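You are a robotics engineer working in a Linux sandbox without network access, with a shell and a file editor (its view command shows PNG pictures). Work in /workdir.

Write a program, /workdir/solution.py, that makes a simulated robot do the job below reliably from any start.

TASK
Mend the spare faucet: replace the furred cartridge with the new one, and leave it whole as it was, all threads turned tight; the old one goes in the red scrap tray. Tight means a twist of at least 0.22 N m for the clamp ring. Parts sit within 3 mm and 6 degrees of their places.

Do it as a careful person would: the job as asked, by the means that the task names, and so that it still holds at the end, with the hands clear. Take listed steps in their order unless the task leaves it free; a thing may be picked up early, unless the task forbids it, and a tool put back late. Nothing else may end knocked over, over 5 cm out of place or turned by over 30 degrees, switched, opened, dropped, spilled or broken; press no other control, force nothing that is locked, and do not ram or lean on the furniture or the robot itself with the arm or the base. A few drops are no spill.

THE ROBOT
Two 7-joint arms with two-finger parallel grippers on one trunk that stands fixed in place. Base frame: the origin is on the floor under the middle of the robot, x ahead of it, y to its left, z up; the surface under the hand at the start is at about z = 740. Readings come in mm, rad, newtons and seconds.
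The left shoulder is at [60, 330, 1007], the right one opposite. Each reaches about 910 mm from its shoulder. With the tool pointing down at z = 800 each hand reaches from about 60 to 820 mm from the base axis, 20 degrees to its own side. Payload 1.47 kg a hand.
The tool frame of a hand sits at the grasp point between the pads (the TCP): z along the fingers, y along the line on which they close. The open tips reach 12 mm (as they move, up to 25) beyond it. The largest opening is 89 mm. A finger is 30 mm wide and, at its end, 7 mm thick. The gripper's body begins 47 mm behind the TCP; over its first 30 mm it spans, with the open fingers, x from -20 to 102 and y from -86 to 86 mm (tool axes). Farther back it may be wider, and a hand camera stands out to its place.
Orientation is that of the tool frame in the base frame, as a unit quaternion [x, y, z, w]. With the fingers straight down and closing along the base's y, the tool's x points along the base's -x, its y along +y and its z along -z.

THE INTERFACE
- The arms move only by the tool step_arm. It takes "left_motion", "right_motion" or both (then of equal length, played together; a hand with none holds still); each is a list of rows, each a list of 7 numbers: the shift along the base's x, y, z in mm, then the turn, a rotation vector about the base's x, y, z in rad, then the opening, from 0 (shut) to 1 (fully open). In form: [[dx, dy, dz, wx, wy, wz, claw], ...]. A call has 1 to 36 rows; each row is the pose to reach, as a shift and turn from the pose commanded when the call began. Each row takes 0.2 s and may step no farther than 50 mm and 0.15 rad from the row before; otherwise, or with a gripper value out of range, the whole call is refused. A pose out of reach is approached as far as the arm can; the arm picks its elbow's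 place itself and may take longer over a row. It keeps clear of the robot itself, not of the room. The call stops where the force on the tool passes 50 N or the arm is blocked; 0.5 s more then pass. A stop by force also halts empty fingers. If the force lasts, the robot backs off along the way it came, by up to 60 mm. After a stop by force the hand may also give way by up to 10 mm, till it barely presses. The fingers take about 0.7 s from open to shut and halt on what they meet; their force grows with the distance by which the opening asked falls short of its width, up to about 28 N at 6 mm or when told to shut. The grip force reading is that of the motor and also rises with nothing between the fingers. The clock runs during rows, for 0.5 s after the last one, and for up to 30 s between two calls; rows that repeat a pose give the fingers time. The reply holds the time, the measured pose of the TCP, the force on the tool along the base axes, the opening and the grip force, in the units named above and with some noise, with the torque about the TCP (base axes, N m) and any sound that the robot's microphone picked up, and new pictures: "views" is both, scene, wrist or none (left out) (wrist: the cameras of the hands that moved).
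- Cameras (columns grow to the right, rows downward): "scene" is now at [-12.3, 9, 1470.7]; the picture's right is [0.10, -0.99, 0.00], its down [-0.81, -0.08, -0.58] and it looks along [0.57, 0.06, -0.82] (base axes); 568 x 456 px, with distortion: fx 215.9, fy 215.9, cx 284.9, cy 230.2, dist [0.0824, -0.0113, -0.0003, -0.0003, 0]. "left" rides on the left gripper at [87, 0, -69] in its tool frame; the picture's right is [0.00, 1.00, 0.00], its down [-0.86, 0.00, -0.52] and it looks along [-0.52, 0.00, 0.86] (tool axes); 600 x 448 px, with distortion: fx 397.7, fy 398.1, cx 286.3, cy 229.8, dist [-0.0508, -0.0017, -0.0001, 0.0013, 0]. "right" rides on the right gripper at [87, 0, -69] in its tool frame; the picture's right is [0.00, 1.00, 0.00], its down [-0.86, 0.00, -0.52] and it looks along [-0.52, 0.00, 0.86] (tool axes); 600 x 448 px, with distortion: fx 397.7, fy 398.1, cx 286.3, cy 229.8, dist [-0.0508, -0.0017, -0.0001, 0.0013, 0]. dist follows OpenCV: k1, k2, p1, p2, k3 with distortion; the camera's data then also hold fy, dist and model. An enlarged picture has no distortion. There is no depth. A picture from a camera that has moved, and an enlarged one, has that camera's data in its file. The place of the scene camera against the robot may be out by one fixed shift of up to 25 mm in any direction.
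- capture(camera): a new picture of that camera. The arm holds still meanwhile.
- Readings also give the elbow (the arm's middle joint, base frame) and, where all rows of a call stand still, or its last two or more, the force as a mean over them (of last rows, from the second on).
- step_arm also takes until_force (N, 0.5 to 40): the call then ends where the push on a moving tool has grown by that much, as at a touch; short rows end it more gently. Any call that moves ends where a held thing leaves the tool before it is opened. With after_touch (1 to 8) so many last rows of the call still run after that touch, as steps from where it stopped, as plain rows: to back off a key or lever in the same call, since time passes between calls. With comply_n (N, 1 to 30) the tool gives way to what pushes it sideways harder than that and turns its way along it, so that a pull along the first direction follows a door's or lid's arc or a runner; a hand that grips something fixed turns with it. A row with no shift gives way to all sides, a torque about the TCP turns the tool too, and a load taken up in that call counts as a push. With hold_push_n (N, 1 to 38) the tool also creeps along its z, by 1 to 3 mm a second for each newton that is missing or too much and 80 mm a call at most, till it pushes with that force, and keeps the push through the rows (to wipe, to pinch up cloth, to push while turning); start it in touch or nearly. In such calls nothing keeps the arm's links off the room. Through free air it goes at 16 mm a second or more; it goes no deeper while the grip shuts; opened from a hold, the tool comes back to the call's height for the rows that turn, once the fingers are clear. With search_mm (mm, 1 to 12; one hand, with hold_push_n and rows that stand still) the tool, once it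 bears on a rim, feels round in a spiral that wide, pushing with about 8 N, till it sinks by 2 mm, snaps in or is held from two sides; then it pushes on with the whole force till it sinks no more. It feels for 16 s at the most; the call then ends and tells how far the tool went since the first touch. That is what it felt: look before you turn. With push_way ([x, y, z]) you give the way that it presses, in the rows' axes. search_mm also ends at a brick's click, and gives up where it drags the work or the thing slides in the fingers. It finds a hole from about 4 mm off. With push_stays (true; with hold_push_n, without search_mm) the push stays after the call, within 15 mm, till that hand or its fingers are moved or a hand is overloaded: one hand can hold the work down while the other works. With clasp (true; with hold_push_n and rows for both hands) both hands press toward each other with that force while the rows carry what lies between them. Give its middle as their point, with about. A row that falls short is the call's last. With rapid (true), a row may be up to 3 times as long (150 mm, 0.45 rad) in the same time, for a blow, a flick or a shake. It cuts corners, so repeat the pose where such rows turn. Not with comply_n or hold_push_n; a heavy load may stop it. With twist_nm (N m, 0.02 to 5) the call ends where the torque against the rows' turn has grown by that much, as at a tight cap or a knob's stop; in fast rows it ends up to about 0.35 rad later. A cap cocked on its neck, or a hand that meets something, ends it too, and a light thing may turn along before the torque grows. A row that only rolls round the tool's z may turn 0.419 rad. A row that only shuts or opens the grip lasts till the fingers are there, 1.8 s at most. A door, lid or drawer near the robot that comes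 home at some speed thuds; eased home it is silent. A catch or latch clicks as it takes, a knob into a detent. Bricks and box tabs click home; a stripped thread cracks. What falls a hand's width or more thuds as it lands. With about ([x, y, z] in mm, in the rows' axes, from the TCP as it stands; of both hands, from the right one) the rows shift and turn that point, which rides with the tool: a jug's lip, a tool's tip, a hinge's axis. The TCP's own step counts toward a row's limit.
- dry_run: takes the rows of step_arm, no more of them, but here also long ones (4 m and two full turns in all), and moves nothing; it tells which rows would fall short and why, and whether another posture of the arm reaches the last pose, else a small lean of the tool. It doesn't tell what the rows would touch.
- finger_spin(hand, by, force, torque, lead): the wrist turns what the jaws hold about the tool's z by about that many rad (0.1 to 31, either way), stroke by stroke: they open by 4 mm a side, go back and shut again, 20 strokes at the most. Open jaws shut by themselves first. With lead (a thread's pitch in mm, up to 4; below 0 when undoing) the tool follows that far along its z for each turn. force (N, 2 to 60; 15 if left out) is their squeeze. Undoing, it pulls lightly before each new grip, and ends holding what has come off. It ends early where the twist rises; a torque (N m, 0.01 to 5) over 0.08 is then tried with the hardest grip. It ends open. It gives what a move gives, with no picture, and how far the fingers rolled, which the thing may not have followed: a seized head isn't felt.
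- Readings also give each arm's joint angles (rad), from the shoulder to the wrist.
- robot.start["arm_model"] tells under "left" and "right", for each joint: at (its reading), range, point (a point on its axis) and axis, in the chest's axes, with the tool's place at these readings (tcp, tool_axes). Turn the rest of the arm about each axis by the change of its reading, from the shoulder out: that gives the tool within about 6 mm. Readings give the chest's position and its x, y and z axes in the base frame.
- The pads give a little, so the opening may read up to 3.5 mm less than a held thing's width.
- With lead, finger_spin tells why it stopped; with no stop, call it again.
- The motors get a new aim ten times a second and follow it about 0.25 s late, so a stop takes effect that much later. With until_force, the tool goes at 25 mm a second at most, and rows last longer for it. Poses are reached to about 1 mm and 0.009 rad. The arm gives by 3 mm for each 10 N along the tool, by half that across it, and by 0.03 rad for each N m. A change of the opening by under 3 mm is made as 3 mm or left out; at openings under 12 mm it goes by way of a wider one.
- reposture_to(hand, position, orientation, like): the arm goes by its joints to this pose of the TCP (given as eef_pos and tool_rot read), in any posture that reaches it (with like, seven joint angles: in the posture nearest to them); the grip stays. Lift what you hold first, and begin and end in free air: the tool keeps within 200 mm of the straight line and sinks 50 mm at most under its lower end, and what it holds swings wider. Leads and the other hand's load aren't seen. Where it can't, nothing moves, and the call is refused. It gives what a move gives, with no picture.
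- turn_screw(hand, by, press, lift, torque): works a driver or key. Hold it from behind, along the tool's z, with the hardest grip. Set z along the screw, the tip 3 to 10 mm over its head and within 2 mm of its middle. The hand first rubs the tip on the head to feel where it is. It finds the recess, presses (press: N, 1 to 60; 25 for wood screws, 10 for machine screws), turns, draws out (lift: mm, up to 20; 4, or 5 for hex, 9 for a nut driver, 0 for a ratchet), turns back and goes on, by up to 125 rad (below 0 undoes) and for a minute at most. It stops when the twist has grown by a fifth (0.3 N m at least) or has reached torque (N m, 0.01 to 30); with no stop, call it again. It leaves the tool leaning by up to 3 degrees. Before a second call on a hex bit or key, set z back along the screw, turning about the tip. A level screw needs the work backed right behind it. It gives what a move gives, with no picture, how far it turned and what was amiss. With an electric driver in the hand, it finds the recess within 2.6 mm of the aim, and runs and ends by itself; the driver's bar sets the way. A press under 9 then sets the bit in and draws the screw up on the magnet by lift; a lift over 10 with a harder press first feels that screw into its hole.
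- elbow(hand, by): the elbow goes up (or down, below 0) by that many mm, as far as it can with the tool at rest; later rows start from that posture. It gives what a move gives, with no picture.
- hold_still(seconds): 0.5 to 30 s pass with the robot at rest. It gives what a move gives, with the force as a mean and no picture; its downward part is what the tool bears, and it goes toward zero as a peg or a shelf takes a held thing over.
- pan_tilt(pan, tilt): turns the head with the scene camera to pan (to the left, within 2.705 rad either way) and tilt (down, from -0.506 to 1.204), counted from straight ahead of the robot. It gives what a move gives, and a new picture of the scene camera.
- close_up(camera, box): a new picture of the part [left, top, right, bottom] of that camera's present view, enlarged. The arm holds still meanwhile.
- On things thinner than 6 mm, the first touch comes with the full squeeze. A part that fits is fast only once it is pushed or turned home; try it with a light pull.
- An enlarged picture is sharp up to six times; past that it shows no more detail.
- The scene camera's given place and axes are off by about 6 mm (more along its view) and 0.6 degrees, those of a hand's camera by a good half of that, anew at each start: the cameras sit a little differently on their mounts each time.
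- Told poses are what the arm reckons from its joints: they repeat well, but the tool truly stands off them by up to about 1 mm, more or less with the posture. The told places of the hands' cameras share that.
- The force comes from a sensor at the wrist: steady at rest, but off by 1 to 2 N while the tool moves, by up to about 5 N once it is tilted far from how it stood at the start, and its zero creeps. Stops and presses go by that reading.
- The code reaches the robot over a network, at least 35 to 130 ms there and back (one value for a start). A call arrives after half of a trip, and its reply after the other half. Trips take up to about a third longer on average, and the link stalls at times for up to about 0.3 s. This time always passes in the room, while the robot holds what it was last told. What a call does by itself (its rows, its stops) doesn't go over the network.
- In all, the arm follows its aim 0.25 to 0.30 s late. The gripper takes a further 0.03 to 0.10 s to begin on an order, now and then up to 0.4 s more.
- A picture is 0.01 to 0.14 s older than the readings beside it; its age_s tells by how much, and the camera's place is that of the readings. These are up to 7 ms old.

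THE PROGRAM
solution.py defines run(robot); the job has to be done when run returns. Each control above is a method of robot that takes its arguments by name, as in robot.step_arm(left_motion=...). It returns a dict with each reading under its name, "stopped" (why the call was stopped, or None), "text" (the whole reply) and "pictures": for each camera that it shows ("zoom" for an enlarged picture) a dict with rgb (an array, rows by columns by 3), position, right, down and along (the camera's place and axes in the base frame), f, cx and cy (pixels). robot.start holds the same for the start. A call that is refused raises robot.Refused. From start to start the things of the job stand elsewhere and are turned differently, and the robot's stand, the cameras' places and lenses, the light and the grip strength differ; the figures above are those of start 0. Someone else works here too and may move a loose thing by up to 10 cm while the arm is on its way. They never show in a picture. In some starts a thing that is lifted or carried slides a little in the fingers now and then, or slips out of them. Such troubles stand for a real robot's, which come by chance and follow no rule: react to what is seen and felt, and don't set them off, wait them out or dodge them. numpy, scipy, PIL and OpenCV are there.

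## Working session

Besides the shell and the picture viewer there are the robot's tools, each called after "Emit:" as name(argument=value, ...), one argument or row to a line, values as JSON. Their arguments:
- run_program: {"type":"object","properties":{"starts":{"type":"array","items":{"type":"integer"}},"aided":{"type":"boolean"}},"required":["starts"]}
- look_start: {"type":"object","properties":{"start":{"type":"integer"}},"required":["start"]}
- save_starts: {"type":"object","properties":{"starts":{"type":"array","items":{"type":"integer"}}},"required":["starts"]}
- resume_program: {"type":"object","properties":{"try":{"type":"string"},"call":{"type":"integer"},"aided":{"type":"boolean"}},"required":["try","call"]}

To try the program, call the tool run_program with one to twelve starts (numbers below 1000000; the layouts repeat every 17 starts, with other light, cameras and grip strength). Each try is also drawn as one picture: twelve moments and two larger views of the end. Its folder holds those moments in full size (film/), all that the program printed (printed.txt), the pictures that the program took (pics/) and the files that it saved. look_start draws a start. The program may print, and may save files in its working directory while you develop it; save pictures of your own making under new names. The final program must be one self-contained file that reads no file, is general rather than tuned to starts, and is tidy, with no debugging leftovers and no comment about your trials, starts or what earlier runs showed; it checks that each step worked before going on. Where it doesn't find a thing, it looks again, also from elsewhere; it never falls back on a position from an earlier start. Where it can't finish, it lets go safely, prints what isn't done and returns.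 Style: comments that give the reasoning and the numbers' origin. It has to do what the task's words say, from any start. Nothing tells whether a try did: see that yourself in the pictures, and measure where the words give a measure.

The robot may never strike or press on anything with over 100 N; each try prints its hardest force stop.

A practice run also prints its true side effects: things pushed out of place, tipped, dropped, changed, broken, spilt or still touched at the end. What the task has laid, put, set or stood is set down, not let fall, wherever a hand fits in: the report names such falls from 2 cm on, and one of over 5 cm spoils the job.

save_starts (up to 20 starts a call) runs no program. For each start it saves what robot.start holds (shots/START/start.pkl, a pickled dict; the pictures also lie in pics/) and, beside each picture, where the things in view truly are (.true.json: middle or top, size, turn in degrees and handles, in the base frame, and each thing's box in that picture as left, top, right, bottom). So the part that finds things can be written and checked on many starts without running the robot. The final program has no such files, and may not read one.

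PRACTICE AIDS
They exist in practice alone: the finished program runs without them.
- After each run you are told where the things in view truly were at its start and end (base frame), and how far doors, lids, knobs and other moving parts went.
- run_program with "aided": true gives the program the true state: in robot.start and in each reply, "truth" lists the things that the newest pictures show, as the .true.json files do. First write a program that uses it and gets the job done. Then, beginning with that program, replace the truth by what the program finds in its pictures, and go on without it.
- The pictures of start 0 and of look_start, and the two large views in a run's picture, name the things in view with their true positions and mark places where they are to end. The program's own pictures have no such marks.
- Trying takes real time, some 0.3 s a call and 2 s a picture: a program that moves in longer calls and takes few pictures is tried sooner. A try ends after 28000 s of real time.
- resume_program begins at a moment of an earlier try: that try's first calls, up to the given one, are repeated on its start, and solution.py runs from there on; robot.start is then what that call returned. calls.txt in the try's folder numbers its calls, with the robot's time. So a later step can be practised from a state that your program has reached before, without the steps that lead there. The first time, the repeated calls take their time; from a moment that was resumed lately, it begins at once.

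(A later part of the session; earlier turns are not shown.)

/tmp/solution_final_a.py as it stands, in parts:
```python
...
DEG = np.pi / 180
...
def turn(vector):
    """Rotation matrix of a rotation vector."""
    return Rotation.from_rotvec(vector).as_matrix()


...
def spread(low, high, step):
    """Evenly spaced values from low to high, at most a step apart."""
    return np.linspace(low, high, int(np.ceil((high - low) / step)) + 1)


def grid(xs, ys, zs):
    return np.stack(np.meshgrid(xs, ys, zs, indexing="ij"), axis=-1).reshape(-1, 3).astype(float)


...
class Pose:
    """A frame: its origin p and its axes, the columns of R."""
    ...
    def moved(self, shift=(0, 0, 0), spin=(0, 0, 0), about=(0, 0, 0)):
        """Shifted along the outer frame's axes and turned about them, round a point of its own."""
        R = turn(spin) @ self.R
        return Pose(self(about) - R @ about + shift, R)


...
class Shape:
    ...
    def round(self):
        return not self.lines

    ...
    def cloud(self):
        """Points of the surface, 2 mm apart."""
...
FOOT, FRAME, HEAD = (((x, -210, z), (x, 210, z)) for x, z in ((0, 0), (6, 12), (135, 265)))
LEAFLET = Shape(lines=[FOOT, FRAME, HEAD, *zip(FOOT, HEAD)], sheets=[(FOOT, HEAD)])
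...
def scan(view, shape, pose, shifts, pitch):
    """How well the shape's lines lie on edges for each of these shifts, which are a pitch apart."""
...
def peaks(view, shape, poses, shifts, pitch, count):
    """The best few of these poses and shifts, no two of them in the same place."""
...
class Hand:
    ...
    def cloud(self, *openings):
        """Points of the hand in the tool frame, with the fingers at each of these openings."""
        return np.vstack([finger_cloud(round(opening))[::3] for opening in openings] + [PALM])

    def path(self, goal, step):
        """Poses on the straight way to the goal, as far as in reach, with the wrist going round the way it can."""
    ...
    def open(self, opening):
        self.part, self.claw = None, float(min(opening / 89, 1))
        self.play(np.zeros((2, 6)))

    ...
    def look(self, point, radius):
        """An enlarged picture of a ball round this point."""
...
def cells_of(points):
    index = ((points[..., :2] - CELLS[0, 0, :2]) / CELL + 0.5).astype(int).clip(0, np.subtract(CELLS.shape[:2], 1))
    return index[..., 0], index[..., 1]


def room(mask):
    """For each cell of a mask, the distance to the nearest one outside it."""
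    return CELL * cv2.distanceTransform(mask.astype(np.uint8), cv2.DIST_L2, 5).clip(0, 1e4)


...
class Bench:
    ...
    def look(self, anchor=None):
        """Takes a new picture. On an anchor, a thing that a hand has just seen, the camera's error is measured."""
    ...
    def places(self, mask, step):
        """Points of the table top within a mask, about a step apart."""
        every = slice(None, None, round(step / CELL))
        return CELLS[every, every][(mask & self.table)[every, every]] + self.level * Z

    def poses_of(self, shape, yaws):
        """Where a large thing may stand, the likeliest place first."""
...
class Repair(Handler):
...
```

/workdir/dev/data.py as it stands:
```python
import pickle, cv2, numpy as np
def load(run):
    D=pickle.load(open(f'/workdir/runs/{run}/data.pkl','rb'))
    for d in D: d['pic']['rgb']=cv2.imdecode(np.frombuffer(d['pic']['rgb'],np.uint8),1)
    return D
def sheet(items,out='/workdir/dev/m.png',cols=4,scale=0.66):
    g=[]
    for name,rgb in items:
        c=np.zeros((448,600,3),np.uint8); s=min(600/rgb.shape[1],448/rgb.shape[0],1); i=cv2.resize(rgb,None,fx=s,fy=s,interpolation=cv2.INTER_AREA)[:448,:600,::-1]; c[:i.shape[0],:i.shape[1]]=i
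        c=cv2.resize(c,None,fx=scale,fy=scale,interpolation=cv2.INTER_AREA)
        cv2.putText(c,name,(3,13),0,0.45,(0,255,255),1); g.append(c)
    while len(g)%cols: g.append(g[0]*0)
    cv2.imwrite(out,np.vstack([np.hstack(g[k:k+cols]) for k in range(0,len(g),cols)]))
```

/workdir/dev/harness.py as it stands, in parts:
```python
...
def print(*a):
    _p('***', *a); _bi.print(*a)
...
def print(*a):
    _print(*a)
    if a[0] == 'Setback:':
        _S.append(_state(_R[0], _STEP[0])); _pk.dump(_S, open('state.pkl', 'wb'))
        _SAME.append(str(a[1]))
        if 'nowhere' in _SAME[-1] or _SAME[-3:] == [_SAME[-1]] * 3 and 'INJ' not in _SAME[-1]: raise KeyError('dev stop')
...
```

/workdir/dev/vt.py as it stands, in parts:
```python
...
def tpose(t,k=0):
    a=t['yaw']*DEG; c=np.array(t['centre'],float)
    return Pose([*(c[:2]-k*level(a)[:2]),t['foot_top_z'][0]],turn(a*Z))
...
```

View /workdir/dev/m.png

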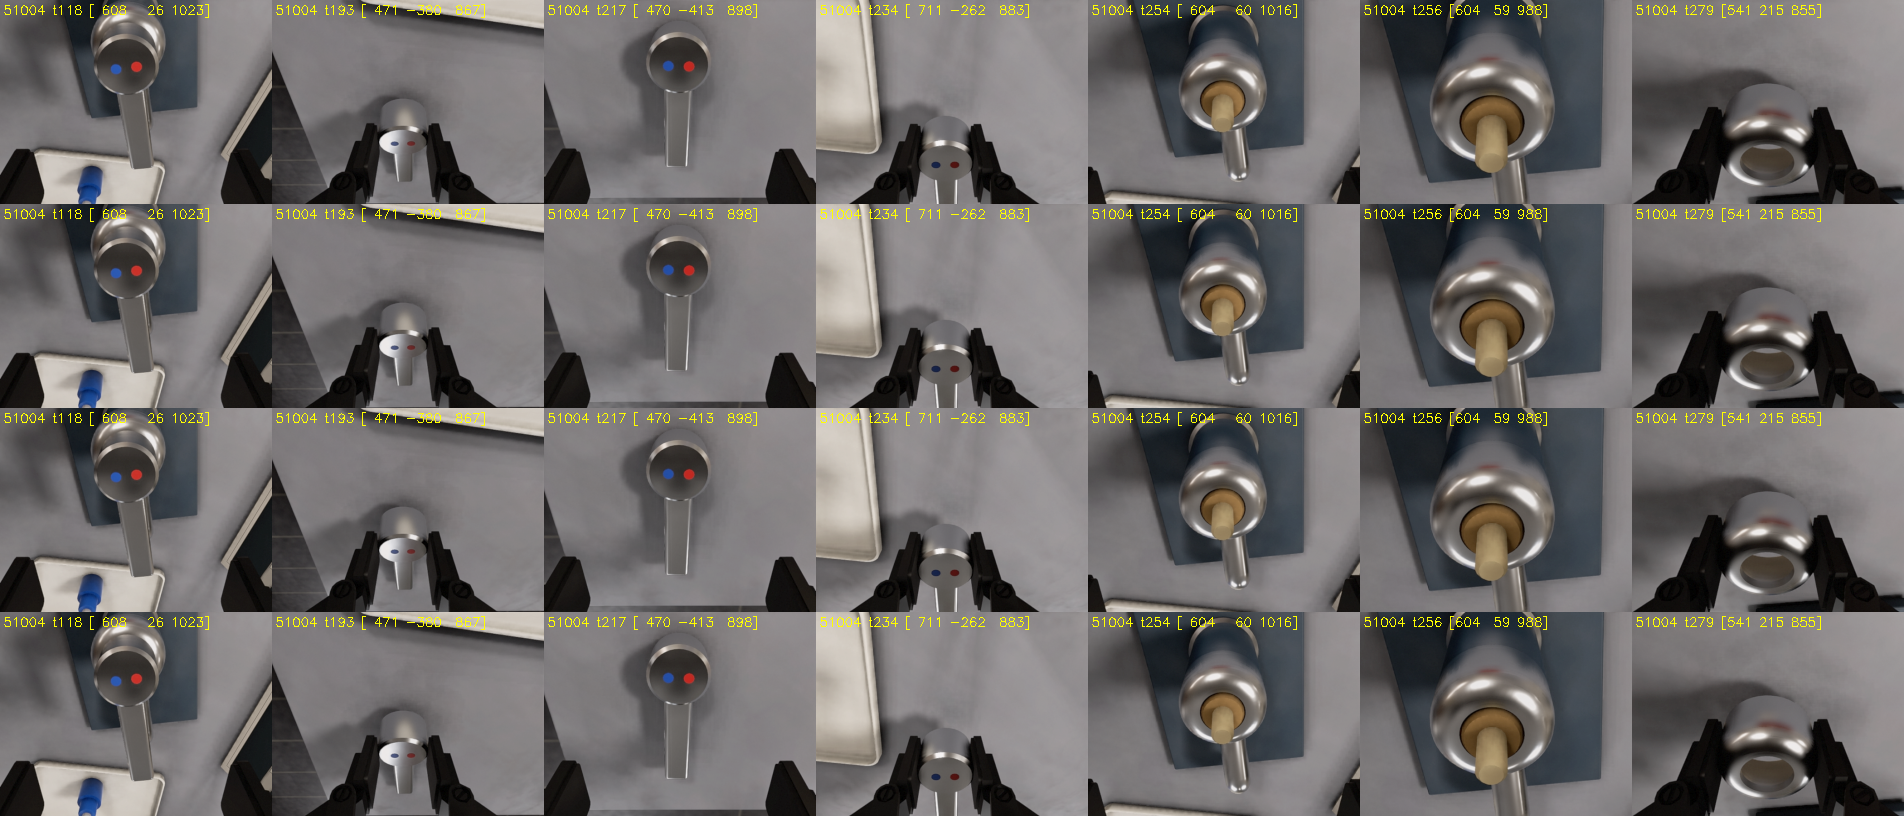

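View /workdir/runs/048_start51004/film.png

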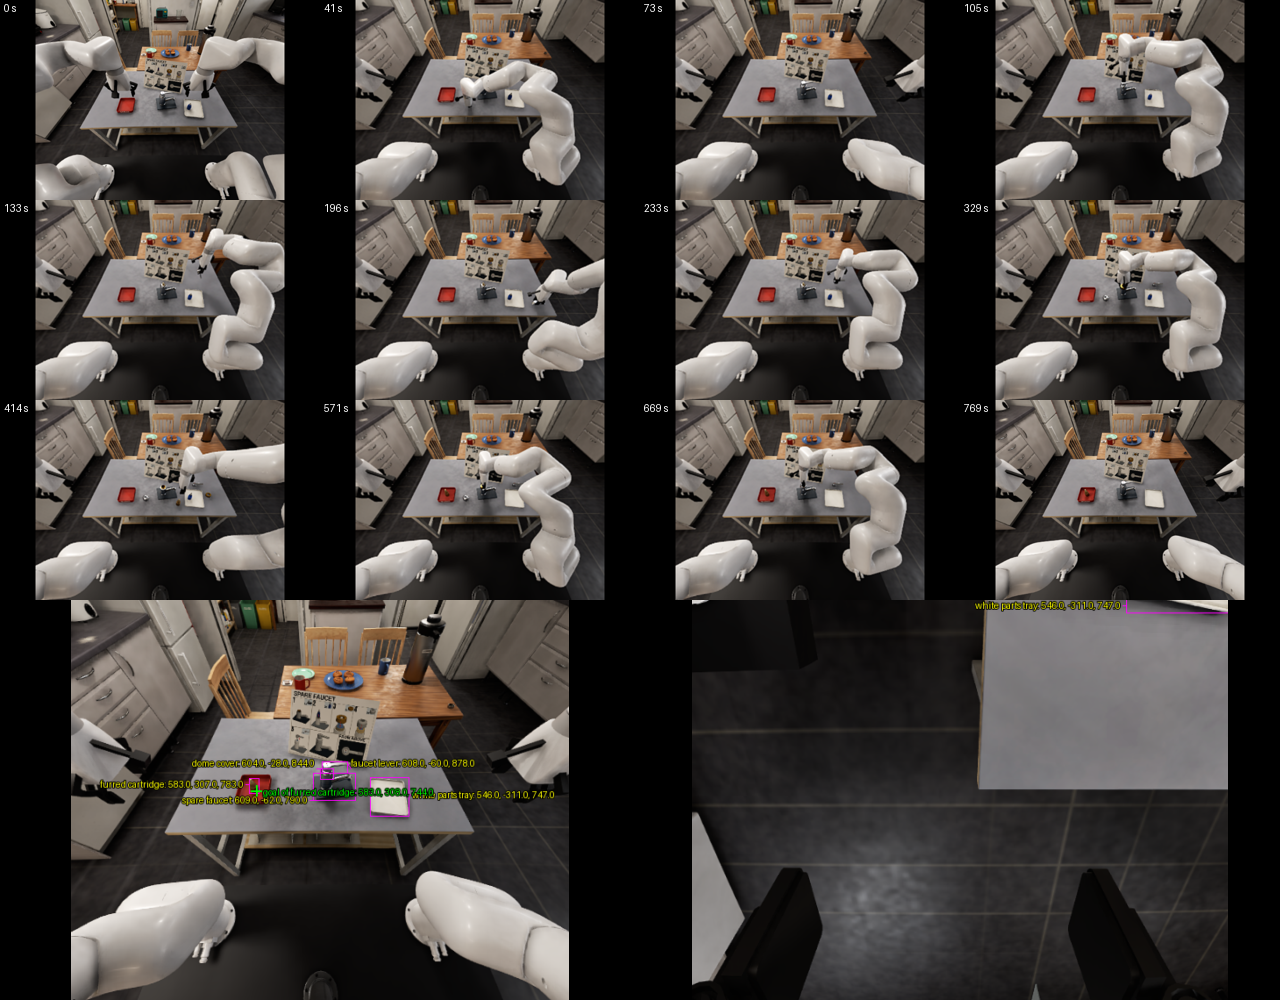

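```bash
cd /workdir; nproc; cat > dev/t44.py <<'E'
exec(open('/workdir/dev/vt.py').read())
import sys,json,os
from multiprocessing import Pool
cv2.setNumThreads(1)
runs={}
for r in sorted(glob.glob('/workdir/runs/*_start*')):
    if int(os.path.basename(r)[:3])<17: continue
    fs=[x for x in sorted(glob.glob(r+'/pics/*scene.png')) if not os.path.basename(x).startswith('000')]
    if fs and int(os.path.basename(fs[0])[:3])<9: runs[int(r.split('start')[1])]=fs[0]
def one(n):
    f=runs[n]; j=Repair(_Rb)
    pic=json.load(open(f[:-4]+'.json')); pic['rgb']=cv2.imread(f)[...,::-1]
    b=j.bench; b.link=lambda *a,**k:{'pictures':{'scene':pic}}; b.look()
    out=[]
    near = grid(spread(-8, 8, 2), spread(-8, 8, 2), [0])
    for shape,yaws in ((LEAFLET,spread(-40, 40, 2.5) * DEG),(j.faucet.shape,spread(-np.pi, np.pi, 4 * DEG))):
        o=[]
        for p in b.poses_of(shape,yaws):
            c=b.view.camera.p; pts=p(shape.cloud[::5]); q=c+(pts-c)*((b.level-c[2])/(pts[:,2]-c[2]))[:,None]
            ins=(q[:,0]<1050)
            o.append((int(p.p[0]),int(p.p[1]),round(p.yaw/DEG),round(float(scan(b.view,shape,p,near,2.5).max()),2),round(float(b.free[cells_of(q[ins])].mean()),2) if ins.any() else -1))
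        out.append(o)
    return n,out
if __name__=='__main__':
    with Pool(6) as P: R=P.map(one,sorted(runs,key=lambda n:(n%17,n)))
    pickle.dump((runs,R),open('/workdir/dev/t44.pkl','wb'))
    for n,o in R: print(n%17,n,*o[0])
E
OMP_NUM_THREADS=1 python dev/t44.py
```

```text
2
0 0 (686, -8, 12, 5.76, 0.0) (710, -8, 12, 5.19, 0.0) (726, 8, 5, 4.46, 0.0) (678, -32, 22, 4.32, 0.01)
0 17 (678, -8, 10, 4.84, 0.03) (702, 16, 0, 3.56, 0.03) (950, 592, 38, 3.34, 0.16) (662, -24, 18, 3.01, 0.03)
0 102 (662, -8, 10, 6.87, 0.0) (678, -24, 15, 4.24, 0.02) (646, -24, 18, 3.98, 0.02) (678, 8, 2, 3.94, 0.0)
0 136 (686, 0, 10, 5.15, 0.01) (678, 24, 7, 4.11, 0.04) (702, 24, 2, 3.93, 0.01) (686, -24, 10, 3.34, 0.06)
0 153 (686, -16, 12, 5.02, 0.03) (678, 8, 10, 4.36, 0.06) (702, 8, 5, 3.63, 0.02) (550, -264, 0, 2.92, 0.72)
0 204 (686, -16, 7, 4.87, 0.02) (702, 0, 2, 4.32, 0.01) (726, 0, 0, 3.25, 0.0) (670, -32, 15, 3.22, 0.03)
0 51000 (678, -32, 12, 4.93, 0.01) (702, -32, 12, 4.41, 0.0) (662, -48, 20, 3.93, 0.01) (694, 0, 0, 3.73, 0.02)
1 1 (782, 40, 18, 5.63, 0.0) (726, 32, 12, 4.42, 0.06) (782, 64, 7, 4.2, 0.02) (758, 24, 22, 4.01, 0.02)
1 18 (750, 64, 12, 4.36, 0.09) (774, 72, 2, 3.51, 0.07) (758, 40, 15, 3.4, 0.07) (718, 48, 25, 2.82, 0.12)
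1 103 (774, 48, 12, 7.12, 0.01) (790, 32, 18, 4.87, 0.02) (782, 72, 5, 4.75, 0.03) (798, 56, 10, 4.73, 0.0)
1 137 (766, 48, 12, 7.83, 0.0) (782, 64, 7, 5.91, 0.0) (750, 32, 20, 5.07, 0.01) (758, 72, 5, 4.99, 0.03)
1 205 (782, 48, 12, 10.3, 0.0) (766, 32, 18, 8.46, 0.0) (798, 64, 7, 7.2, 0.0) (742, 32, 18, 7.06, 0.02)
1 51001 (782, 40, 12, 7.56, 0.0) (766, 24, 18, 5.98, 0.0) (798, 56, 5, 5.34, 0.0) (790, 16, 20, 5.25, 0.0)
2 2 (830, -16, -7, 4.6, 0.05) (846, 8, -12, 4.0, 0.02) (822, 16, -18, 3.36, 0.03) (598, 168, -10, 2.89, 0.55)
2 19 (862, 16, -10, 5.27, 0.01) (846, 0, -7, 5.23, 0.02) (838, 24, -15, 3.98, 0.02) (862, -16, 0, 3.86, 0.02)
2 104 (862, 8, -5, 6.41, 0.0) (878, 24, -12, 5.53, 0.0) (878, -8, 0, 4.96, 0.02) (838, 32, -15, 4.44, 0.02)
2 121 (830, 16, -10, 5.05, 0.01) (846, 32, -15, 4.4, 0.01) (854, 160, -10, 3.81, 0.3) (822, 40, -18, 3.7, 0.02)
2 138 (846, 16, -7, 8.67, 0.0) (862, 32, -12, 6.32, 0.0) (830, 32, -12, 5.46, 0.01) (830, 0, 0, 4.52, 0.03)
2 206 (854, 8, -5, 8.6, 0.0) (878, 0, -2, 5.96, 0.01) (870, 24, -12, 5.95, 0.0) (838, 24, -12, 5.14, 0.01)
2 51002 (846, 8, -10, 5.48, 0.04) (862, 24, -15, 4.73, 0.05) (862, -8, -2, 4.27, 0.05) (830, 24, -15, 4.23, 0.06)
3 3 (822, -64, -12, 6.08, 0.01) (838, -48, -20, 5.01, 0.0) (806, -40, -22, 3.51, 0.04) (894, 80, -28, 3.19, 0.18)
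3 20 (830, -64, -15, 9.24, 0.01) (846, -48, -20, 6.27, 0.0) (806, -72, -10, 5.89, 0.05) (814, -48, -20, 5.77, 0.01)
3 105 (830, -88, -12, 5.03, 0.05) (846, -72, -20, 4.89, 0.04) (870, -72, -25, 4.15, 0.04) (902, 56, -28, 3.24, 0.23)
3 122 (862, -64, -15, 4.47, 0.03) (886, -56, -20, 4.15, 0.01) (846, -80, -7, 3.85, 0.05) (846, -48, -20, 3.28, 0.02)
3 139 (886, 80, -30, 3.79, 0.22) (814, 104, -35, 3.52, 0.4) (822, -40, -18, 3.5, 0.08) (838, 96, -32, 3.02, 0.32)
3 207 (846, -40, -20, 4.46, 0.05) (838, -64, -15, 4.21, 0.04) (910, 80, -28, 3.42, 0.2) (846, 96, -30, 3.2, 0.35)
3 9999 (846, -32, -22, 4.21, 0.0) (822, -48, -15, 4.06, 0.04) (830, 104, -30, 3.53, 0.35) (894, 88, -25, 3.49, 0.19)
3 51003 (822, -48, -20, 3.62, 0.04) (798, -48, -12, 3.6, 0.06) (878, 72, -28, 3.46, 0.22) (934, 112, -38, 3.06, 0.17)
4 4 (814, -24, -15, 7.99, 0.0) (830, -8, -20, 7.09, 0.0) (790, -24, -15, 6.65, 0.01) (830, -40, -10, 5.54, 0.01)
4 21 (806, -8, -22, 4.61, 0.0) (782, -16, -15, 4.33, 0.03) (774, 8, -28, 3.76, 0.02) (750, 16, -30, 3.36, 0.04)
4 106 (798, -24, -18, 8.71, 0.01) (822, -16, -22, 5.58, 0.0) (814, -40, -10, 4.94, 0.02) (782, -8, -22, 4.87, 0.02)
4 123 (782, -32, -15, 5.15, 0.0) (806, -24, -22, 4.14, 0.0) (878, 96, -35, 3.66, 0.12) (1046, 112, -38, 3.57, 0.0)
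4 140 (790, -40, -15, 5.71, 0.05) (806, -24, -22, 4.32, 0.05) (830, -32, -25, 4.19, 0.04) (774, -24, -22, 3.48, 0.06)
4 208 (782, -56, -18, 6.62, 0.01) (798, -40, -22, 5.13, 0.0) (766, -32, -25, 3.73, 0.02) (814, -80, -7, 3.72, 0.02)
4 51004 (822, -8, -25, 4.25, 0.03) (798, -8, -18, 4.08, 0.05) (886, 112, -35, 3.56, 0.18) (822, 120, -38, 3.53, 0.24)
5 5 (710, -16, 12, 9.09, 0.0) (686, -24, 15, 6.03, 0.02) (726, 0, 5, 5.91, 0.0) (726, -32, 18, 5.09, 0.0)
5 22 (726, -32, 12, 4.58, 0.02) (726, -8, 7, 3.77, 0.06) (726, -56, 12, 3.45, 0.07) (998, 40, -30, 3.29, 0.0)
5 107 (710, -8, 12, 4.17, 0.05) (726, -24, 15, 3.28, 0.01) (702, 56, 12, 3.24, 0.22) (734, 8, 2, 3.2, 0.05)
5 141 (726, -24, 12, 5.97, 0.01) (742, -40, 18, 4.35, 0.02) (718, 0, 10, 4.28, 0.05) (742, 0, 5, 3.76, 0.03)
5 209 (734, -24, 15, 4.79, 0.03) (750, 8, 5, 4.05, 0.06) (726, 0, 10, 3.84, 0.07) (718, -40, 22, 3.82, 0.03)
5 51005 (710, 8, 10, 4.67, 0.08) (718, -16, 12, 4.34, 0.05) (734, 16, 2, 3.48, 0.06) (702, -32, 20, 2.93, 0.05)
6 6 (902, -32, -18, 5.2, 0.0) (886, -48, -10, 4.68, 0.03) (926, -24, -22, 4.59, 0.0) (886, -16, -25, 3.63, 0.0)
6 108 (966, 80, -40, 4.85, 0.04) (942, 72, -38, 4.55, 0.06) (990, 80, -40, 4.52, 0.01) (854, -16, -12, 4.02, 0.07)
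6 125 (966, 88, -40, 4.93, 0.03) (990, 88, -40, 4.4, 0.0) (862, -8, -12, 4.18, 0.07) (926, 56, -32, 3.45, 0.07)
6 142 (1046, 72, -38, 4.47, 0.0) (990, 80, -38, 4.39, 0.0) (918, -24, -22, 4.19, 0.01) (950, 48, -30, 3.89, 0.03)
6 210 (902, -32, -12, 6.75, 0.0) (918, -16, -20, 5.36, 0.0) (878, -8, -22, 4.74, 0.01) (886, -48, -5, 4.18, 0.05)
6 51006 (870, -24, -15, 5.85, 0.02) (974, 96, -40, 4.86, 0.0) (1046, 88, -38, 4.36, 0.0) (894, -8, -22, 4.09, 0.0)
7 7 (686, 32, -7, 5.41, 0.06) (702, 48, -12, 4.83, 0.05) (678, 8, -7, 3.26, 0.11) (646, 64, -20, 3.21, 0.09)
7 109 (670, 40, -10, 6.69, 0.01) (654, 24, -2, 5.15, 0.03) (686, 56, -15, 4.51, 0.0) (646, 64, -18, 3.29, 0.03)
7 143 (678, 24, -10, 4.25, 0.03) (934, 576, 35, 4.14, 0.2) (702, 32, -18, 3.99, 0.01) (670, 0, -5, 3.87, 0.05)
7 211 (670, 24, -7, 5.31, 0.06) (686, 40, -12, 4.54, 0.05) (646, 56, -20, 3.31, 0.08) (670, 0, -2, 2.96, 0.09)
7 51007 (670, 8, -7, 6.15, 0.03) (686, 24, -12, 5.04, 0.01) (1030, -264, 0, 3.91, 0.64) (670, -16, -7, 3.5, 0.08)
8 8 (678, 80, 5, 4.71, 0.06) (670, 112, 2, 3.99, 0.08) (702, 112, -2, 3.43, 0.04) (982, 640, 35, 3.09, 0.12)
8 110 (694, 104, 5, 3.88, 0.08) (694, 72, 5, 3.54, 0.06) (718, 112, -5, 3.31, 0.05) (670, 112, 0, 2.96, 0.1)
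8 127 (710, 96, 7, 7.6, 0.0) (734, 120, -2, 4.69, 0.0) (710, 120, -2, 4.09, 0.01) (694, 80, 15, 3.67, 0.03)
8 144 (726, 96, 7, 5.51, 0.0) (742, 112, 0, 4.73, 0.0) (702, 72, 18, 3.86, 0.03) (702, 120, -5, 3.84, 0.03)
8 212 (710, 80, 5, 8.07, 0.0) (694, 64, 10, 6.08, 0.02) (726, 96, 0, 5.44, 0.0) (726, 64, 12, 4.58, 0.01)
8 3017 (734, 96, 7, 4.2, 0.02) (750, 120, -2, 4.11, 0.0) (702, 128, -5, 3.59, 0.05) (726, 120, 0, 3.48, 0.02)
8 7777 (694, 112, 5, 4.58, 0.05) (694, 88, 5, 4.07, 0.04) (718, 120, -2, 3.83, 0.02) (670, 128, -7, 3.25, 0.06)
8 51008 (694, 80, 7, 9.4, 0.01) (710, 96, 2, 7.55, 0.0) (718, 72, 12, 6.1, 0.01) (678, 64, 15, 5.18, 0.03)
9 9 (870, -88, 7, 5.27, 0.01) (894, -80, 2, 5.11, 0.0) (846, -96, 12, 4.65, 0.02) (878, -64, -2, 4.23, 0.03)
9 111 (878, -64, 0, 4.21, 0.07) (974, 72, -38, 3.77, 0.06) (998, 64, -35, 3.61, 0.01) (902, -56, -10, 3.43, 0.07)
9 128 (862, -64, 5, 7.01, 0.0) (854, -40, 2, 5.18, 0.05) (846, -80, 12, 3.91, 0.02) (878, -48, -2, 3.56, 0.02)
9 145 (958, 80, -38, 4.06, 0.05) (846, -48, 0, 4.02, 0.09) (934, 80, -38, 3.85, 0.1) (830, -64, 12, 3.14, 0.09)
9 213 (870, -56, 5, 4.46, 0.0) (950, 88, -35, 3.89, 0.04) (974, 88, -35, 3.71, 0.01) (894, -48, -2, 3.64, 0.0)
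9 4242 (950, 64, -38, 4.55, 0.04) (838, -72, 5, 4.08, 0.07) (822, -56, -2, 4.03, 0.1) (838, -96, 10, 3.66, 0.04)
9 6061 (838, -56, 2, 4.84, 0.07) (950, 72, -40, 4.31, 0.02) (926, 72, -40, 4.24, 0.06) (838, -88, 7, 3.92, 0.02)
9 51009 (934, 80, -40, 4.27, 0.07) (822, -48, 0, 4.13, 0.11) (918, 64, -35, 4.0, 0.11) (1014, 56, -32, 3.71, 0.0)
10 10 (726, -136, -15, 8.41, 0.0) (742, -120, -20, 6.01, 0.0) (710, -120, -20, 5.43, 0.01) (974, 0, -28, 5.37, 0.06)
10 112 (998, -8, -28, 5.21, 0.0) (806, 0, -30, 5.14, 0.19) (966, 0, -30, 5.01, 0.03) (1022, -8, -28, 4.31, 0.0)
10 146 (742, -128, -18, 6.54, 0.0) (766, -120, -22, 5.88, 0.0) (718, -136, -10, 5.52, 0.02) (982, 8, -28, 5.37, 0.05)
10 214 (998, 16, -30, 5.23, 0.01) (750, -120, -18, 4.62, 0.01) (1038, 0, -25, 4.57, 0.0) (782, 24, -32, 4.46, 0.23)
10 51010 (822, -8, -28, 5.64, 0.27) (750, -144, -15, 5.33, 0.07) (990, -8, -28, 5.2, 0.05) (1038, -24, -22, 5.06, 0.0)
11 11 (870, 56, 12, 5.64, 0.0) (886, 72, 5, 4.15, 0.01) (854, 72, 5, 4.14, 0.03) (854, 40, 20, 3.96, 0.0)
11 113 (854, 32, 15, 5.81, 0.08) (878, 56, 7, 4.23, 0.09) (854, 56, 7, 4.02, 0.1) (838, 8, 25, 3.45, 0.07)
11 130 (846, 32, 15, 6.4, 0.0) (862, 56, 5, 4.23, 0.03) (838, 56, 10, 4.07, 0.05) (830, 16, 20, 3.93, 0.02)
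11 147 (838, 48, 15, 4.85, 0.12) (822, 64, 12, 4.42, 0.16) (854, 72, 5, 4.11, 0.15) (822, 32, 20, 4.0, 0.11)
11 215 (830, 48, 15, 6.73, 0.02) (846, 64, 7, 4.55, 0.04) (814, 32, 20, 4.54, 0.03) (846, 32, 20, 4.13, 0.03)
11 51011 (526, 48, -7, 3.26, 0.47) (1038, 96, -28, 2.93, 0.0) (798, 48, 15, 2.9, 0.13) (1046, 200, 5, 2.74, 0.66)
12 12 (798, -32, 15, 5.0, 0.08) (814, -16, 7, 4.26, 0.08) (790, -8, 10, 4.24, 0.1) (534, -272, 0, 3.48, 0.5)
12 114 (790, -48, 12, 8.48, 0.0) (766, -48, 12, 6.41, 0.0) (806, -32, 7, 6.19, 0.0) (806, -64, 18, 6.19, 0.0)
12 131 (774, -48, 20, 5.97, 0.0) (750, -56, 22, 5.13, 0.02) (790, -32, 12, 4.59, 0.0) (766, -24, 12, 4.14, 0.04)
12 148 (774, -24, 12, 11.2, 0.0) (798, -16, 10, 8.39, 0.0) (790, -40, 18, 7.41, 0.0) (758, -40, 20, 7.03, 0.0)
12 216 (798, -48, 18, 5.57, 0.0) (782, -32, 12, 4.6, 0.02) (774, -56, 20, 4.52, 0.02) (806, -24, 7, 4.12, 0.03)
13 13 (846, -16, -7, 7.51, 0.0) (862, 0, -12, 6.02, 0.01) (862, -32, -2, 4.65, 0.02) (838, 8, -18, 4.11, 0.02)
13 115 (846, -8, -12, 4.32, 0.05) (830, -24, -5, 4.28, 0.05) (870, 0, -18, 3.82, 0.05) (830, 8, -18, 3.65, 0.07)
13 132 (1046, -24, -10, 4.03, 0.0) (846, -8, -12, 3.85, 0.04) (870, -8, -15, 3.63, 0.03) (830, -24, -5, 3.2, 0.05)
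13 149 (846, 0, -15, 4.38, 0.03) (822, -16, -5, 3.92, 0.06) (870, 0, -18, 3.89, 0.01) (1030, -8, -12, 3.44, 0.0)
13 200 (838, -24, -7, 5.57, 0.02) (854, -8, -12, 5.42, 0.0) (878, -8, -18, 4.5, 0.0) (1046, 88, -40, 4.08, 0.0)
13 8088 (854, -24, -7, 4.72, 0.02) (854, 0, -12, 4.46, 0.03) (1046, 88, -40, 4.32, 0.0) (1022, 88, -40, 4.15, 0.0)
14 14 (790, 48, -7, 5.48, 0.02) (806, 64, -12, 5.13, 0.01) (758, 72, -18, 3.88, 0.03) (790, 24, 0, 3.49, 0.06)
14 116 (774, 48, -7, 6.62, 0.02) (790, 64, -12, 4.77, 0.0) (766, 72, -15, 3.34, 0.02) (790, 32, 0, 3.3, 0.03)
14 133 (758, 32, -7, 4.66, 0.05) (798, 56, -15, 3.98, 0.01) (774, 56, -12, 3.98, 0.03) (742, 72, -20, 3.29, 0.04)
14 150 (774, 40, -7, 4.54, 0.04) (790, 56, -12, 4.28, 0.03) (814, 56, -12, 3.92, 0.02) (766, 16, -2, 3.68, 0.09)
14 201 (798, 56, -7, 5.7, 0.01) (814, 72, -12, 4.48, 0.01) (782, 72, -12, 4.06, 0.02) (814, 40, 0, 3.97, 0.02)
15 15 (894, 88, -40, 4.04, 0.0) (630, -16, 0, 3.78, 0.04) (638, 8, -5, 3.63, 0.05) (662, 8, -12, 3.4, 0.02)
15 100 (646, -24, -2, 7.55, 0.0) (662, -8, -10, 5.1, 0.0) (630, -40, 5, 4.97, 0.01) (630, -8, -7, 4.44, 0.02)
15 117 (646, -16, -2, 5.92, 0.02) (662, 0, -7, 3.88, 0.01) (902, 88, -40, 3.72, 0.0) (630, -32, 5, 3.36, 0.03)
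15 134 (630, -8, 0, 5.88, 0.02) (654, 0, -5, 4.82, 0.0) (630, 16, -2, 4.56, 0.06) (886, 96, -40, 3.76, 0.0)
15 151 (638, -8, -5, 5.19, 0.0) (654, 8, -12, 5.03, 0.0) (622, -24, 2, 4.82, 0.02) (646, -32, 5, 4.24, 0.01)
15 202 (670, -8, -5, 4.55, 0.01) (990, 576, 40, 4.21, 0.07) (694, -8, -10, 3.88, 0.0) (678, -32, 0, 3.67, 0.02)
16 16 (662, 8, -18, 5.89, 0.0) (686, 16, -22, 4.73, 0.0) (622, 40, -30, 3.85, 0.04) (646, 24, -22, 3.62, 0.01)
16 101 (662, 16, -18, 7.55, 0.01) (686, 24, -22, 5.36, 0.0) (646, 40, -28, 4.05, 0.01) (646, 0, -7, 3.78, 0.04)
16 135 (686, 0, -12, 5.82, 0.09) (702, 16, -20, 5.13, 0.07) (654, 32, -25, 3.55, 0.09) (678, 24, -22, 3.53, 0.07)
16 152 (662, 8, -15, 6.99, 0.02) (678, 24, -20, 5.43, 0.0) (678, -8, -10, 4.71, 0.02) (886, 536, 35, 4.24, 0.13)
16 203 (662, 16, -15, 6.02, 0.01) (678, 32, -20, 5.13, 0.01) (638, 40, -25, 3.87, 0.01) (902, 48, -28, 3.67, 0.0)
16 5150 (886, 536, 35, 4.59, 0.13) (678, 24, -22, 4.17, 0.01) (662, 8, -18, 3.88, 0.03) (638, 40, -28, 3.85, 0.04)
```

```bash
cd /workdir; sed -n 1,140p src/b_shape.py; cat src/a_head.py
```

```text
# ------------------------------------------------------------------------------------------ shapes

def box_surface(low, high, step=2.0):
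    points = grid(*(spread(a, b, step) for a, b in zip(low, high)))
    return points[np.any((points == low) | (points == high), axis=1)]


def rectangle(x0, x1, y, z, corner=0):
    """The sides of a level rectangle, without its rounded corners; the one at x0 comes last."""
    return [((x0 + corner, -y, z), (x1 - corner, -y, z)), ((x0 + corner, y, z), (x1 - corner, y, z)),
            ((x1, corner - y, z), (x1, y - corner, z)), ((x0, corner - y, z), (x0, y - corner, z))]


@dataclass(eq=False)
class Shape:
    """Solids of revolution about z and boxes, with the lines that show on them."""

    sections: list = field(default_factory=list)   # closed outlines of (radius, height), anticlockwise
    circles: list = field(default_factory=list)    # (radius, height) of creases
    shoulders: list = field(default_factory=list)  # (radius, height, rounding): centre line of a rounded top edge
    boxes: list = field(default_factory=list)      # opposite corners
    lines: list = field(default_factory=list)      # ends of straight edges
    dots: list = field(default_factory=list)       # (centre, radius) of level marks
    sheets: list = field(default_factory=list)     # two straight edges with a flat sheet between them

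    def topped(self, other, height):
        """This shape with another one standing on its axis at that height."""
        up = height * Z
        return Shape(self.sections + [np.add(s, (0, height)) for s in other.sections],
                     self.circles + [(r, h + height) for r, h in other.circles],
                     self.shoulders + [(r, h + height, k) for r, h, k in other.shoulders],
                     self.boxes + [box + up for box in other.boxes],
                     self.lines + [line + up for line in other.lines],
                     self.dots + [(centre + up, r) for centre, r in other.dots])

    @property
    def round(self):
        return not self.lines

    def rims(self):
        """Each straight piece of the sections, as (radius, height) of both its ends."""
        return [ends for s in self.sections for ends in zip(np.array(s, float), np.roll(s, -1, axis=0))]

    @cached_property
    def cloud(self):
        """Points of the surface, 2 mm apart."""
        points = [box_surface(*box) for box in self.boxes]
        points += [np.linspace(np.linspace(*a, 240), np.linspace(*b, 240), 160).reshape(-1, 3) for a, b in self.sheets]
        for a, b in self.rims():
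            for r, h in np.linspace(a, b, int(np.linalg.norm(b - a) / 2) + 1, endpoint=False):
                points.append(r * level(spread(0, 2 * np.pi, 2 / max(r, 1))) + h * Z)
        return np.vstack(points)

    @cached_property
    def middle(self):
        return (self.cloud.min(axis=0) + self.cloud.max(axis=0)) / 2

    @cached_property
    def radius(self):
        return np.linalg.norm(self.cloud - self.middle, axis=1).max()

    @cached_property
    def raster(self):
        """The cross-section at 4 cells per mm, shrunk by 0.5 mm so that no line hides itself."""
        raster = np.zeros((640, 160), np.uint8)
        for section in self.sections:
            cv2.fillPoly(raster, [np.round(4 * np.add(section, (0, 2))).astype(np.int32)], 1)
        return cv2.erode(raster, np.ones((5, 5), np.uint8)) > 0

    def contains(self, points):
        rows = (4 * (points[..., 2] + 2) + 0.5).astype(int).clip(0, 639)
        columns = (4 * np.hypot(points[..., 0], points[..., 1]) + 0.5).astype(int).clip(0, 159)
        inside = self.raster[rows, columns]
        for low, high in self.boxes:
            inside |= np.all((points > np.add(low, 0.5)) & (points < np.add(high, -0.5)), axis=-1)
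        return inside

    def outline(self, eye, spacing):
        """Points and directions of the creases and contours that an eye at this place sees."""
        points, ways = [], []
        for centre, r in [(h * Z, r) for r, h in self.circles] + self.dots:
            angles = spread(0, 2 * np.pi, min(spacing / r, 0.8))[1:]
            points.append(r * level(angles) + centre)
            ways.append(level(angles + np.pi / 2))
        for r, h, rounding in self.shoulders:
            # A rounded edge shows a contour where its normal is square to the line of sight.
            out = level(spread(0, 2 * np.pi, spacing / (r + rounding))[1:])
            across, up = out @ eye - r, eye[2] - h
            rise = np.arctan2(up, across) - np.sign(up) * np.arccos(np.minimum(rounding / np.hypot(across, up), 1))
            rim = out * (r + rounding * np.cos(rise))[:, None] + np.outer(h + rounding * np.sin(rise), Z)
            real = (rise > 0) & (rise < np.pi / 2)
            points.append(rim[real])
            ways.append((np.roll(rim, -1, axis=0) - np.roll(rim, 1, axis=0))[real])
        lines = list(self.lines)
        for (r, h0), (r1, h1) in self.rims():
            if r == r1 and h1 - h0 > 4 and np.hypot(*eye[:2]) > r:  # an outer wall is grazed on both sides
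                for out in r * level(bearing(eye) + np.arccos(r / np.hypot(*eye[:2])) * np.array([-1, 1])):
                    lines.append((out + h0 * Z, out + h1 * Z))
        for a, b in lines:
            way = np.subtract(b, a)
            count = max(1, round(np.linalg.norm(way) / spacing))
            points.append(a + np.outer((np.arange(count) + 0.5) / count, way))
            ways.append(np.tile(way, (count, 1)))
        points, ways = np.vstack(points), np.vstack(ways)
        sight = (eye - points) / np.linalg.norm(eye - points, axis=1, keepdims=True)
        steps = np.r_[1:30:0.8, 30:130:2.0]
        seen = ~self.contains(points[:, None] + steps[:, None] * sight[:, None]).any(axis=1)
        return points[seen], ways[seen] / np.linalg.norm(ways[seen], axis=1, keepdims=True)


# The things' dimensions, measured in calibrated pictures. Each has its origin in the middle of its
# foot; the faucet's spout and the lever's arm point along x.
BODY = Shape([[(0, 12), (30, 12), (30, 17), (27, 20), (27, 88), (20, 88), (20, 100), (19, 100), (19, 66), (0, 66)]],
             circles=[(30, 17), (27, 20), (27, 88), (20, 100), (19, 100)],
             boxes=[((-55, -70, 0), (125, 70, 11.8)), ((20, -10, 48), (112, 10, 76))],  # plate and spout
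             lines=rectangle(-55, 125, 70, 12))
CARTRIDGE = Shape([[(0, 0), (16.5, 0), (17.5, 1), (17.5, 35), (12.5, 35), (12.5, 54.5), (11.5, 56), (6, 56), (6, 76),
                    (4.5, 78), (0, 78)]],
                  circles=[(17.5, 1), (17.5, 35), (12.5, 35), (12.5, 54.5), (11.5, 56), (6, 56), (6, 76), (4.5, 78)])
RING = Shape([[(20, 0), (23.5, 0), (23.5, 16), (13.1, 16), (13.1, 11), (20, 11)]],
             circles=[(23.5, 16), (13.1, 16), (13.1, 11), (23.5, 0), (20, 0)])
DOME = Shape([[(25, 0), (27, 0), (27, 20), (26.2, 24.2), (23.8, 27.8), (20.2, 30.2), (16, 31), (13.5, 31), (13.5, 27.5),
               (24.5, 21)]],
             circles=[(13.5, 31), (13.5, 27.5), (25, 0), (27, 0), (24.5, 21)], shoulders=[(16, 20, 11)])
LEVER = Shape([[(7.7, 0), (18, 0), (19, 1), (19, 26), (17, 28), (0, 28), (0, 20), (6.5, 20), (6.5, 2)]],
              circles=[(17, 28), (19, 25.8), (19, 1), (18, 0), (7.7, 0)],
              boxes=[((15, -8.6, 18.4), (85, 8.6, 25.6))],
              lines=rectangle(18, 84.5, 8.5, 24.8)[:3] + rectangle(18, 84.5, 8.5, 19.2)[:3]
              + rectangle(18, 83, 6.8, 26)[:2]  # the arm's edges are rounded, so its flat top shows too
              + [((x, y, 19), (x, y, 25)) for x in (17.5, 84.5) for y in (-8.5, 8.5)],
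              dots=[((0, 6, 28.2), 3), ((0, -6, 28.2), 3)])
TRAY = Shape(boxes=[((-67, -77, 0), (67, 77, 4)), ((-70, -80, 0), (-67, 80, 30)), ((67, -80, 0), (70, 80, 30)),
                    ((-70, -80, 0), (70, -77, 30)), ((-70, 77, 0), (70, 80, 30))],
             lines=rectangle(-70, 70, 80, 30, corner=14))
# The leaflet is an A3 card that leans back by 27 degrees; the frame of its print shows just over its foot.
FOOT, FRAME, HEAD = (((x, -210, z), (x, 210, z)) for x, z in ((0, 0), (6, 12), (135, 265)))
LEAFLET = Shape(lines=[FOOT, FRAME, HEAD, *zip(FOOT, HEAD)], sheets=[(FOOT, HEAD)])


"""Replaces the cartridge of the spare faucet.

The right hand takes off lever, dome cover, clamp ring and furred cartridge and stands them on the
table, the left hand carries the furred cartridge to the red tray, and the right hand builds the
faucet up again round the new one.

Everything is found by laying line models of the things over the edges in the hand cameras'
pictures: before each grasp, again in the fingers, and once more in its seat. A part that was
moved or has slipped is searched for; if it no longer stands upright, it is passed from the right
hand to the left in such a way that the left can stand it up.

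Lengths are in mm, angles in rad, forces in N.
"""
from contextlib import suppress
from dataclasses import dataclass, field
from functools import cached_property, lru_cache, partial
from itertools import product

import cv2
import numpy as np
from scipy.optimize import least_squares
from scipy.spatial import cKDTree
from scipy.spatial.transform import Rotation

X, Y, Z = AXES = np.eye(3)
DEG = np.pi / 180


class Setback(Exception):
    """A step failed in a way that another attempt can mend."""


# ---------------------------------------------------------------------------------------- geometry

def turn(vector):
    """Rotation matrix of a rotation vector."""
    return Rotation.from_rotvec(vector).as_matrix()


def swing(a, b):
    """Rotation vector of the least turn that takes the unit vector a to b."""
    axis = np.cross(a, b)
    return axis * np.arctan2(np.linalg.norm(axis), np.dot(a, b)) / (np.linalg.norm(axis) + 1e-12)


def wrap(angle):
    return (angle + np.pi) % (2 * np.pi) - np.pi


def level(angle):
    """Level unit vectors at these angles from x."""
    return np.stack([np.cos(angle), np.sin(angle), 0 * angle], axis=-1)


def bearing(vector):
    return np.arctan2(vector[1], vector[0])


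def apart(a, b):
    """Distance seen from above."""
    return np.linalg.norm(np.asarray(a)[..., :2] - np.asarray(b)[..., :2], axis=-1)


def spread(low, high, step):
    """Evenly spaced values from low to high, at most a step apart."""
    return np.linspace(low, high, int(np.ceil((high - low) / step)) + 1)


def grid(xs, ys, zs):
    return np.stack(np.meshgrid(xs, ys, zs, indexing="ij"), axis=-1).reshape(-1, 3).astype(float)


def disc(radius, step, heights=(0,)):
    """Shifts within a level disc, at each of some heights."""
    shifts = grid(spread(-radius, radius, step), spread(-radius, radius, step), heights)
    return shifts[apart(shifts, (0, 0)) <= radius + step / 2]


class Pose:
    """A frame: its origin p and its axes, the columns of R."""

    def __init__(self, p=(0, 0, 0), R=AXES):
        self.p, self.R = np.array(p, float), np.array(R, float)

    def __call__(self, points):
        return np.asarray(points) @ self.R.T + self.p

    def __matmul__(self, other):
        return Pose(self(other.p), self.R @ other.R)

    @property
    def inverse(self):
        return Pose(-self.p @ self.R, self.R.T)

    @property
    def yaw(self):
        return bearing(self.R[:, 0])

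    @property
    def tilt(self):
        return np.arccos(np.clip(self.R[2, 2], -1, 1))

    def at_height(self, z):
        return Pose((*self.p[:2], z), self.R)

    def moved(self, shift=(0, 0, 0), spin=(0, 0, 0), about=(0, 0, 0)):
        """Shifted along the outer frame's axes and turned about them, round a point of its own."""
        R = turn(spin) @ self.R
        return Pose(self(about) - R @ about + shift, R)


def facing(heading):
    """Tool axes with the fingers down and the camera looking along the heading."""
    return turn(heading * Z) @ np.diag([-1.0, 1.0, -1.0])


def attitude(R):
    """Splits tool axes into a heading and the rotation vector that then tips the fingers from straight down."""
    tip = swing(-Z, R[:, 2])
    return bearing(-turn(-tip) @ R[:, 0]), tip
```

```bash
cd /workdir; cat > dev/t45.py <<'E'
exec(open('/workdir/dev/vt.py').read())
import sys,json,os,time
runs,R0=pickle.load(open('/workdir/dev/t44.pkl','rb'))
def truthf(n):
    for f in glob.glob(f'/workdir/shots/{n%17}/pics/*.true.json'):
        for t in json.load(open(f)):
            if t['name']=='spare faucet': return tpose(t,35)
def area(self):
    eye = self.view.camera.p - self.shift
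    spots = self.places(room(self.free) < 20, 8)
    def share(points, yaw):
        rays = spots[:, None] + points @ turn(yaw * Z).T - eye
        return self.free[cells_of(eye + rays * (self.level - eye[2]) / rays[..., 2:])].mean(axis=1)
    up = np.array(HEAD[0]) - FOOT[0]
    face = np.array([s * up + y * Y for s in (0.08, 0.2, 0.35) for y in spread(-190, 190, 20)])
    around = np.array([y * Y - 25 * X for y in spread(-210, 210, 14)] + [s * up + y * Y for s in spread(0, 0.35, 0.05) for y in (-235, 235)])
    yaws = spread(-40, 40, 2.5) * DEG
    scores = np.array([share(around, yaw) - 2*share(face, yaw) for yaw in yaws])
    k, w = np.unravel_index(scores.argmax(), scores.shape)
    return Pose(spots[w], turn(yaws[k] * Z)), scores.max()
ref={}
for n,o in R0: ref.setdefault(n%17,[]).append(o[0])
for n,o in R0:
    f=runs[n]; j=Repair(_Rb)
    pic=json.load(open(f[:-4]+'.json')); pic['rgb']=cv2.imread(f)[...,::-1]
    b=j.bench; b.link=lambda *a,**k:{'pictures':{'scene':pic}}
    s=''
    for anchored in (0,1):
        if anchored:
            j.faucet.pose=truthf(n)
            if j.faucet.pose is None: continue
        b.look(j.faucet if anchored else None); t0=time.time()
        p,sc=area(b)
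        q=peaks(b.view,LEAFLET,[p.moved(b.shift,a*DEG*Z) for a in spread(-6,6,1.5)],grid(spread(-24,24,3),spread(-24,24,3),[0]),3,1)[0].moved(-b.shift)
        s+=f' | {p.p[0]:.0f} {p.p[1]:.0f} {p.yaw/DEG:.0f} ({sc:.2f}) -> {q.p[0]:.0f} {q.p[1]:.0f} {q.yaw/DEG:.0f}'
    print(n%17,n,'old',o[0][0][:3],s,b.shift[:2],f'{time.time()-t0:.1f}s',flush=True)
E
python dev/t45.py
```

```text
Traceback (most recent call last):
  File "/workdir/dev/t45.py", line 30, in <module>
    j.faucet.pose=truthf(n)
                  ~~~~~~^^^
  File "/workdir/dev/t45.py", line 7, in truthf
    if t['name']=='spare faucet': return tpose(t,35)
       ~^^^^^^^^
TypeError: string indices must be integers, not 'str'
```

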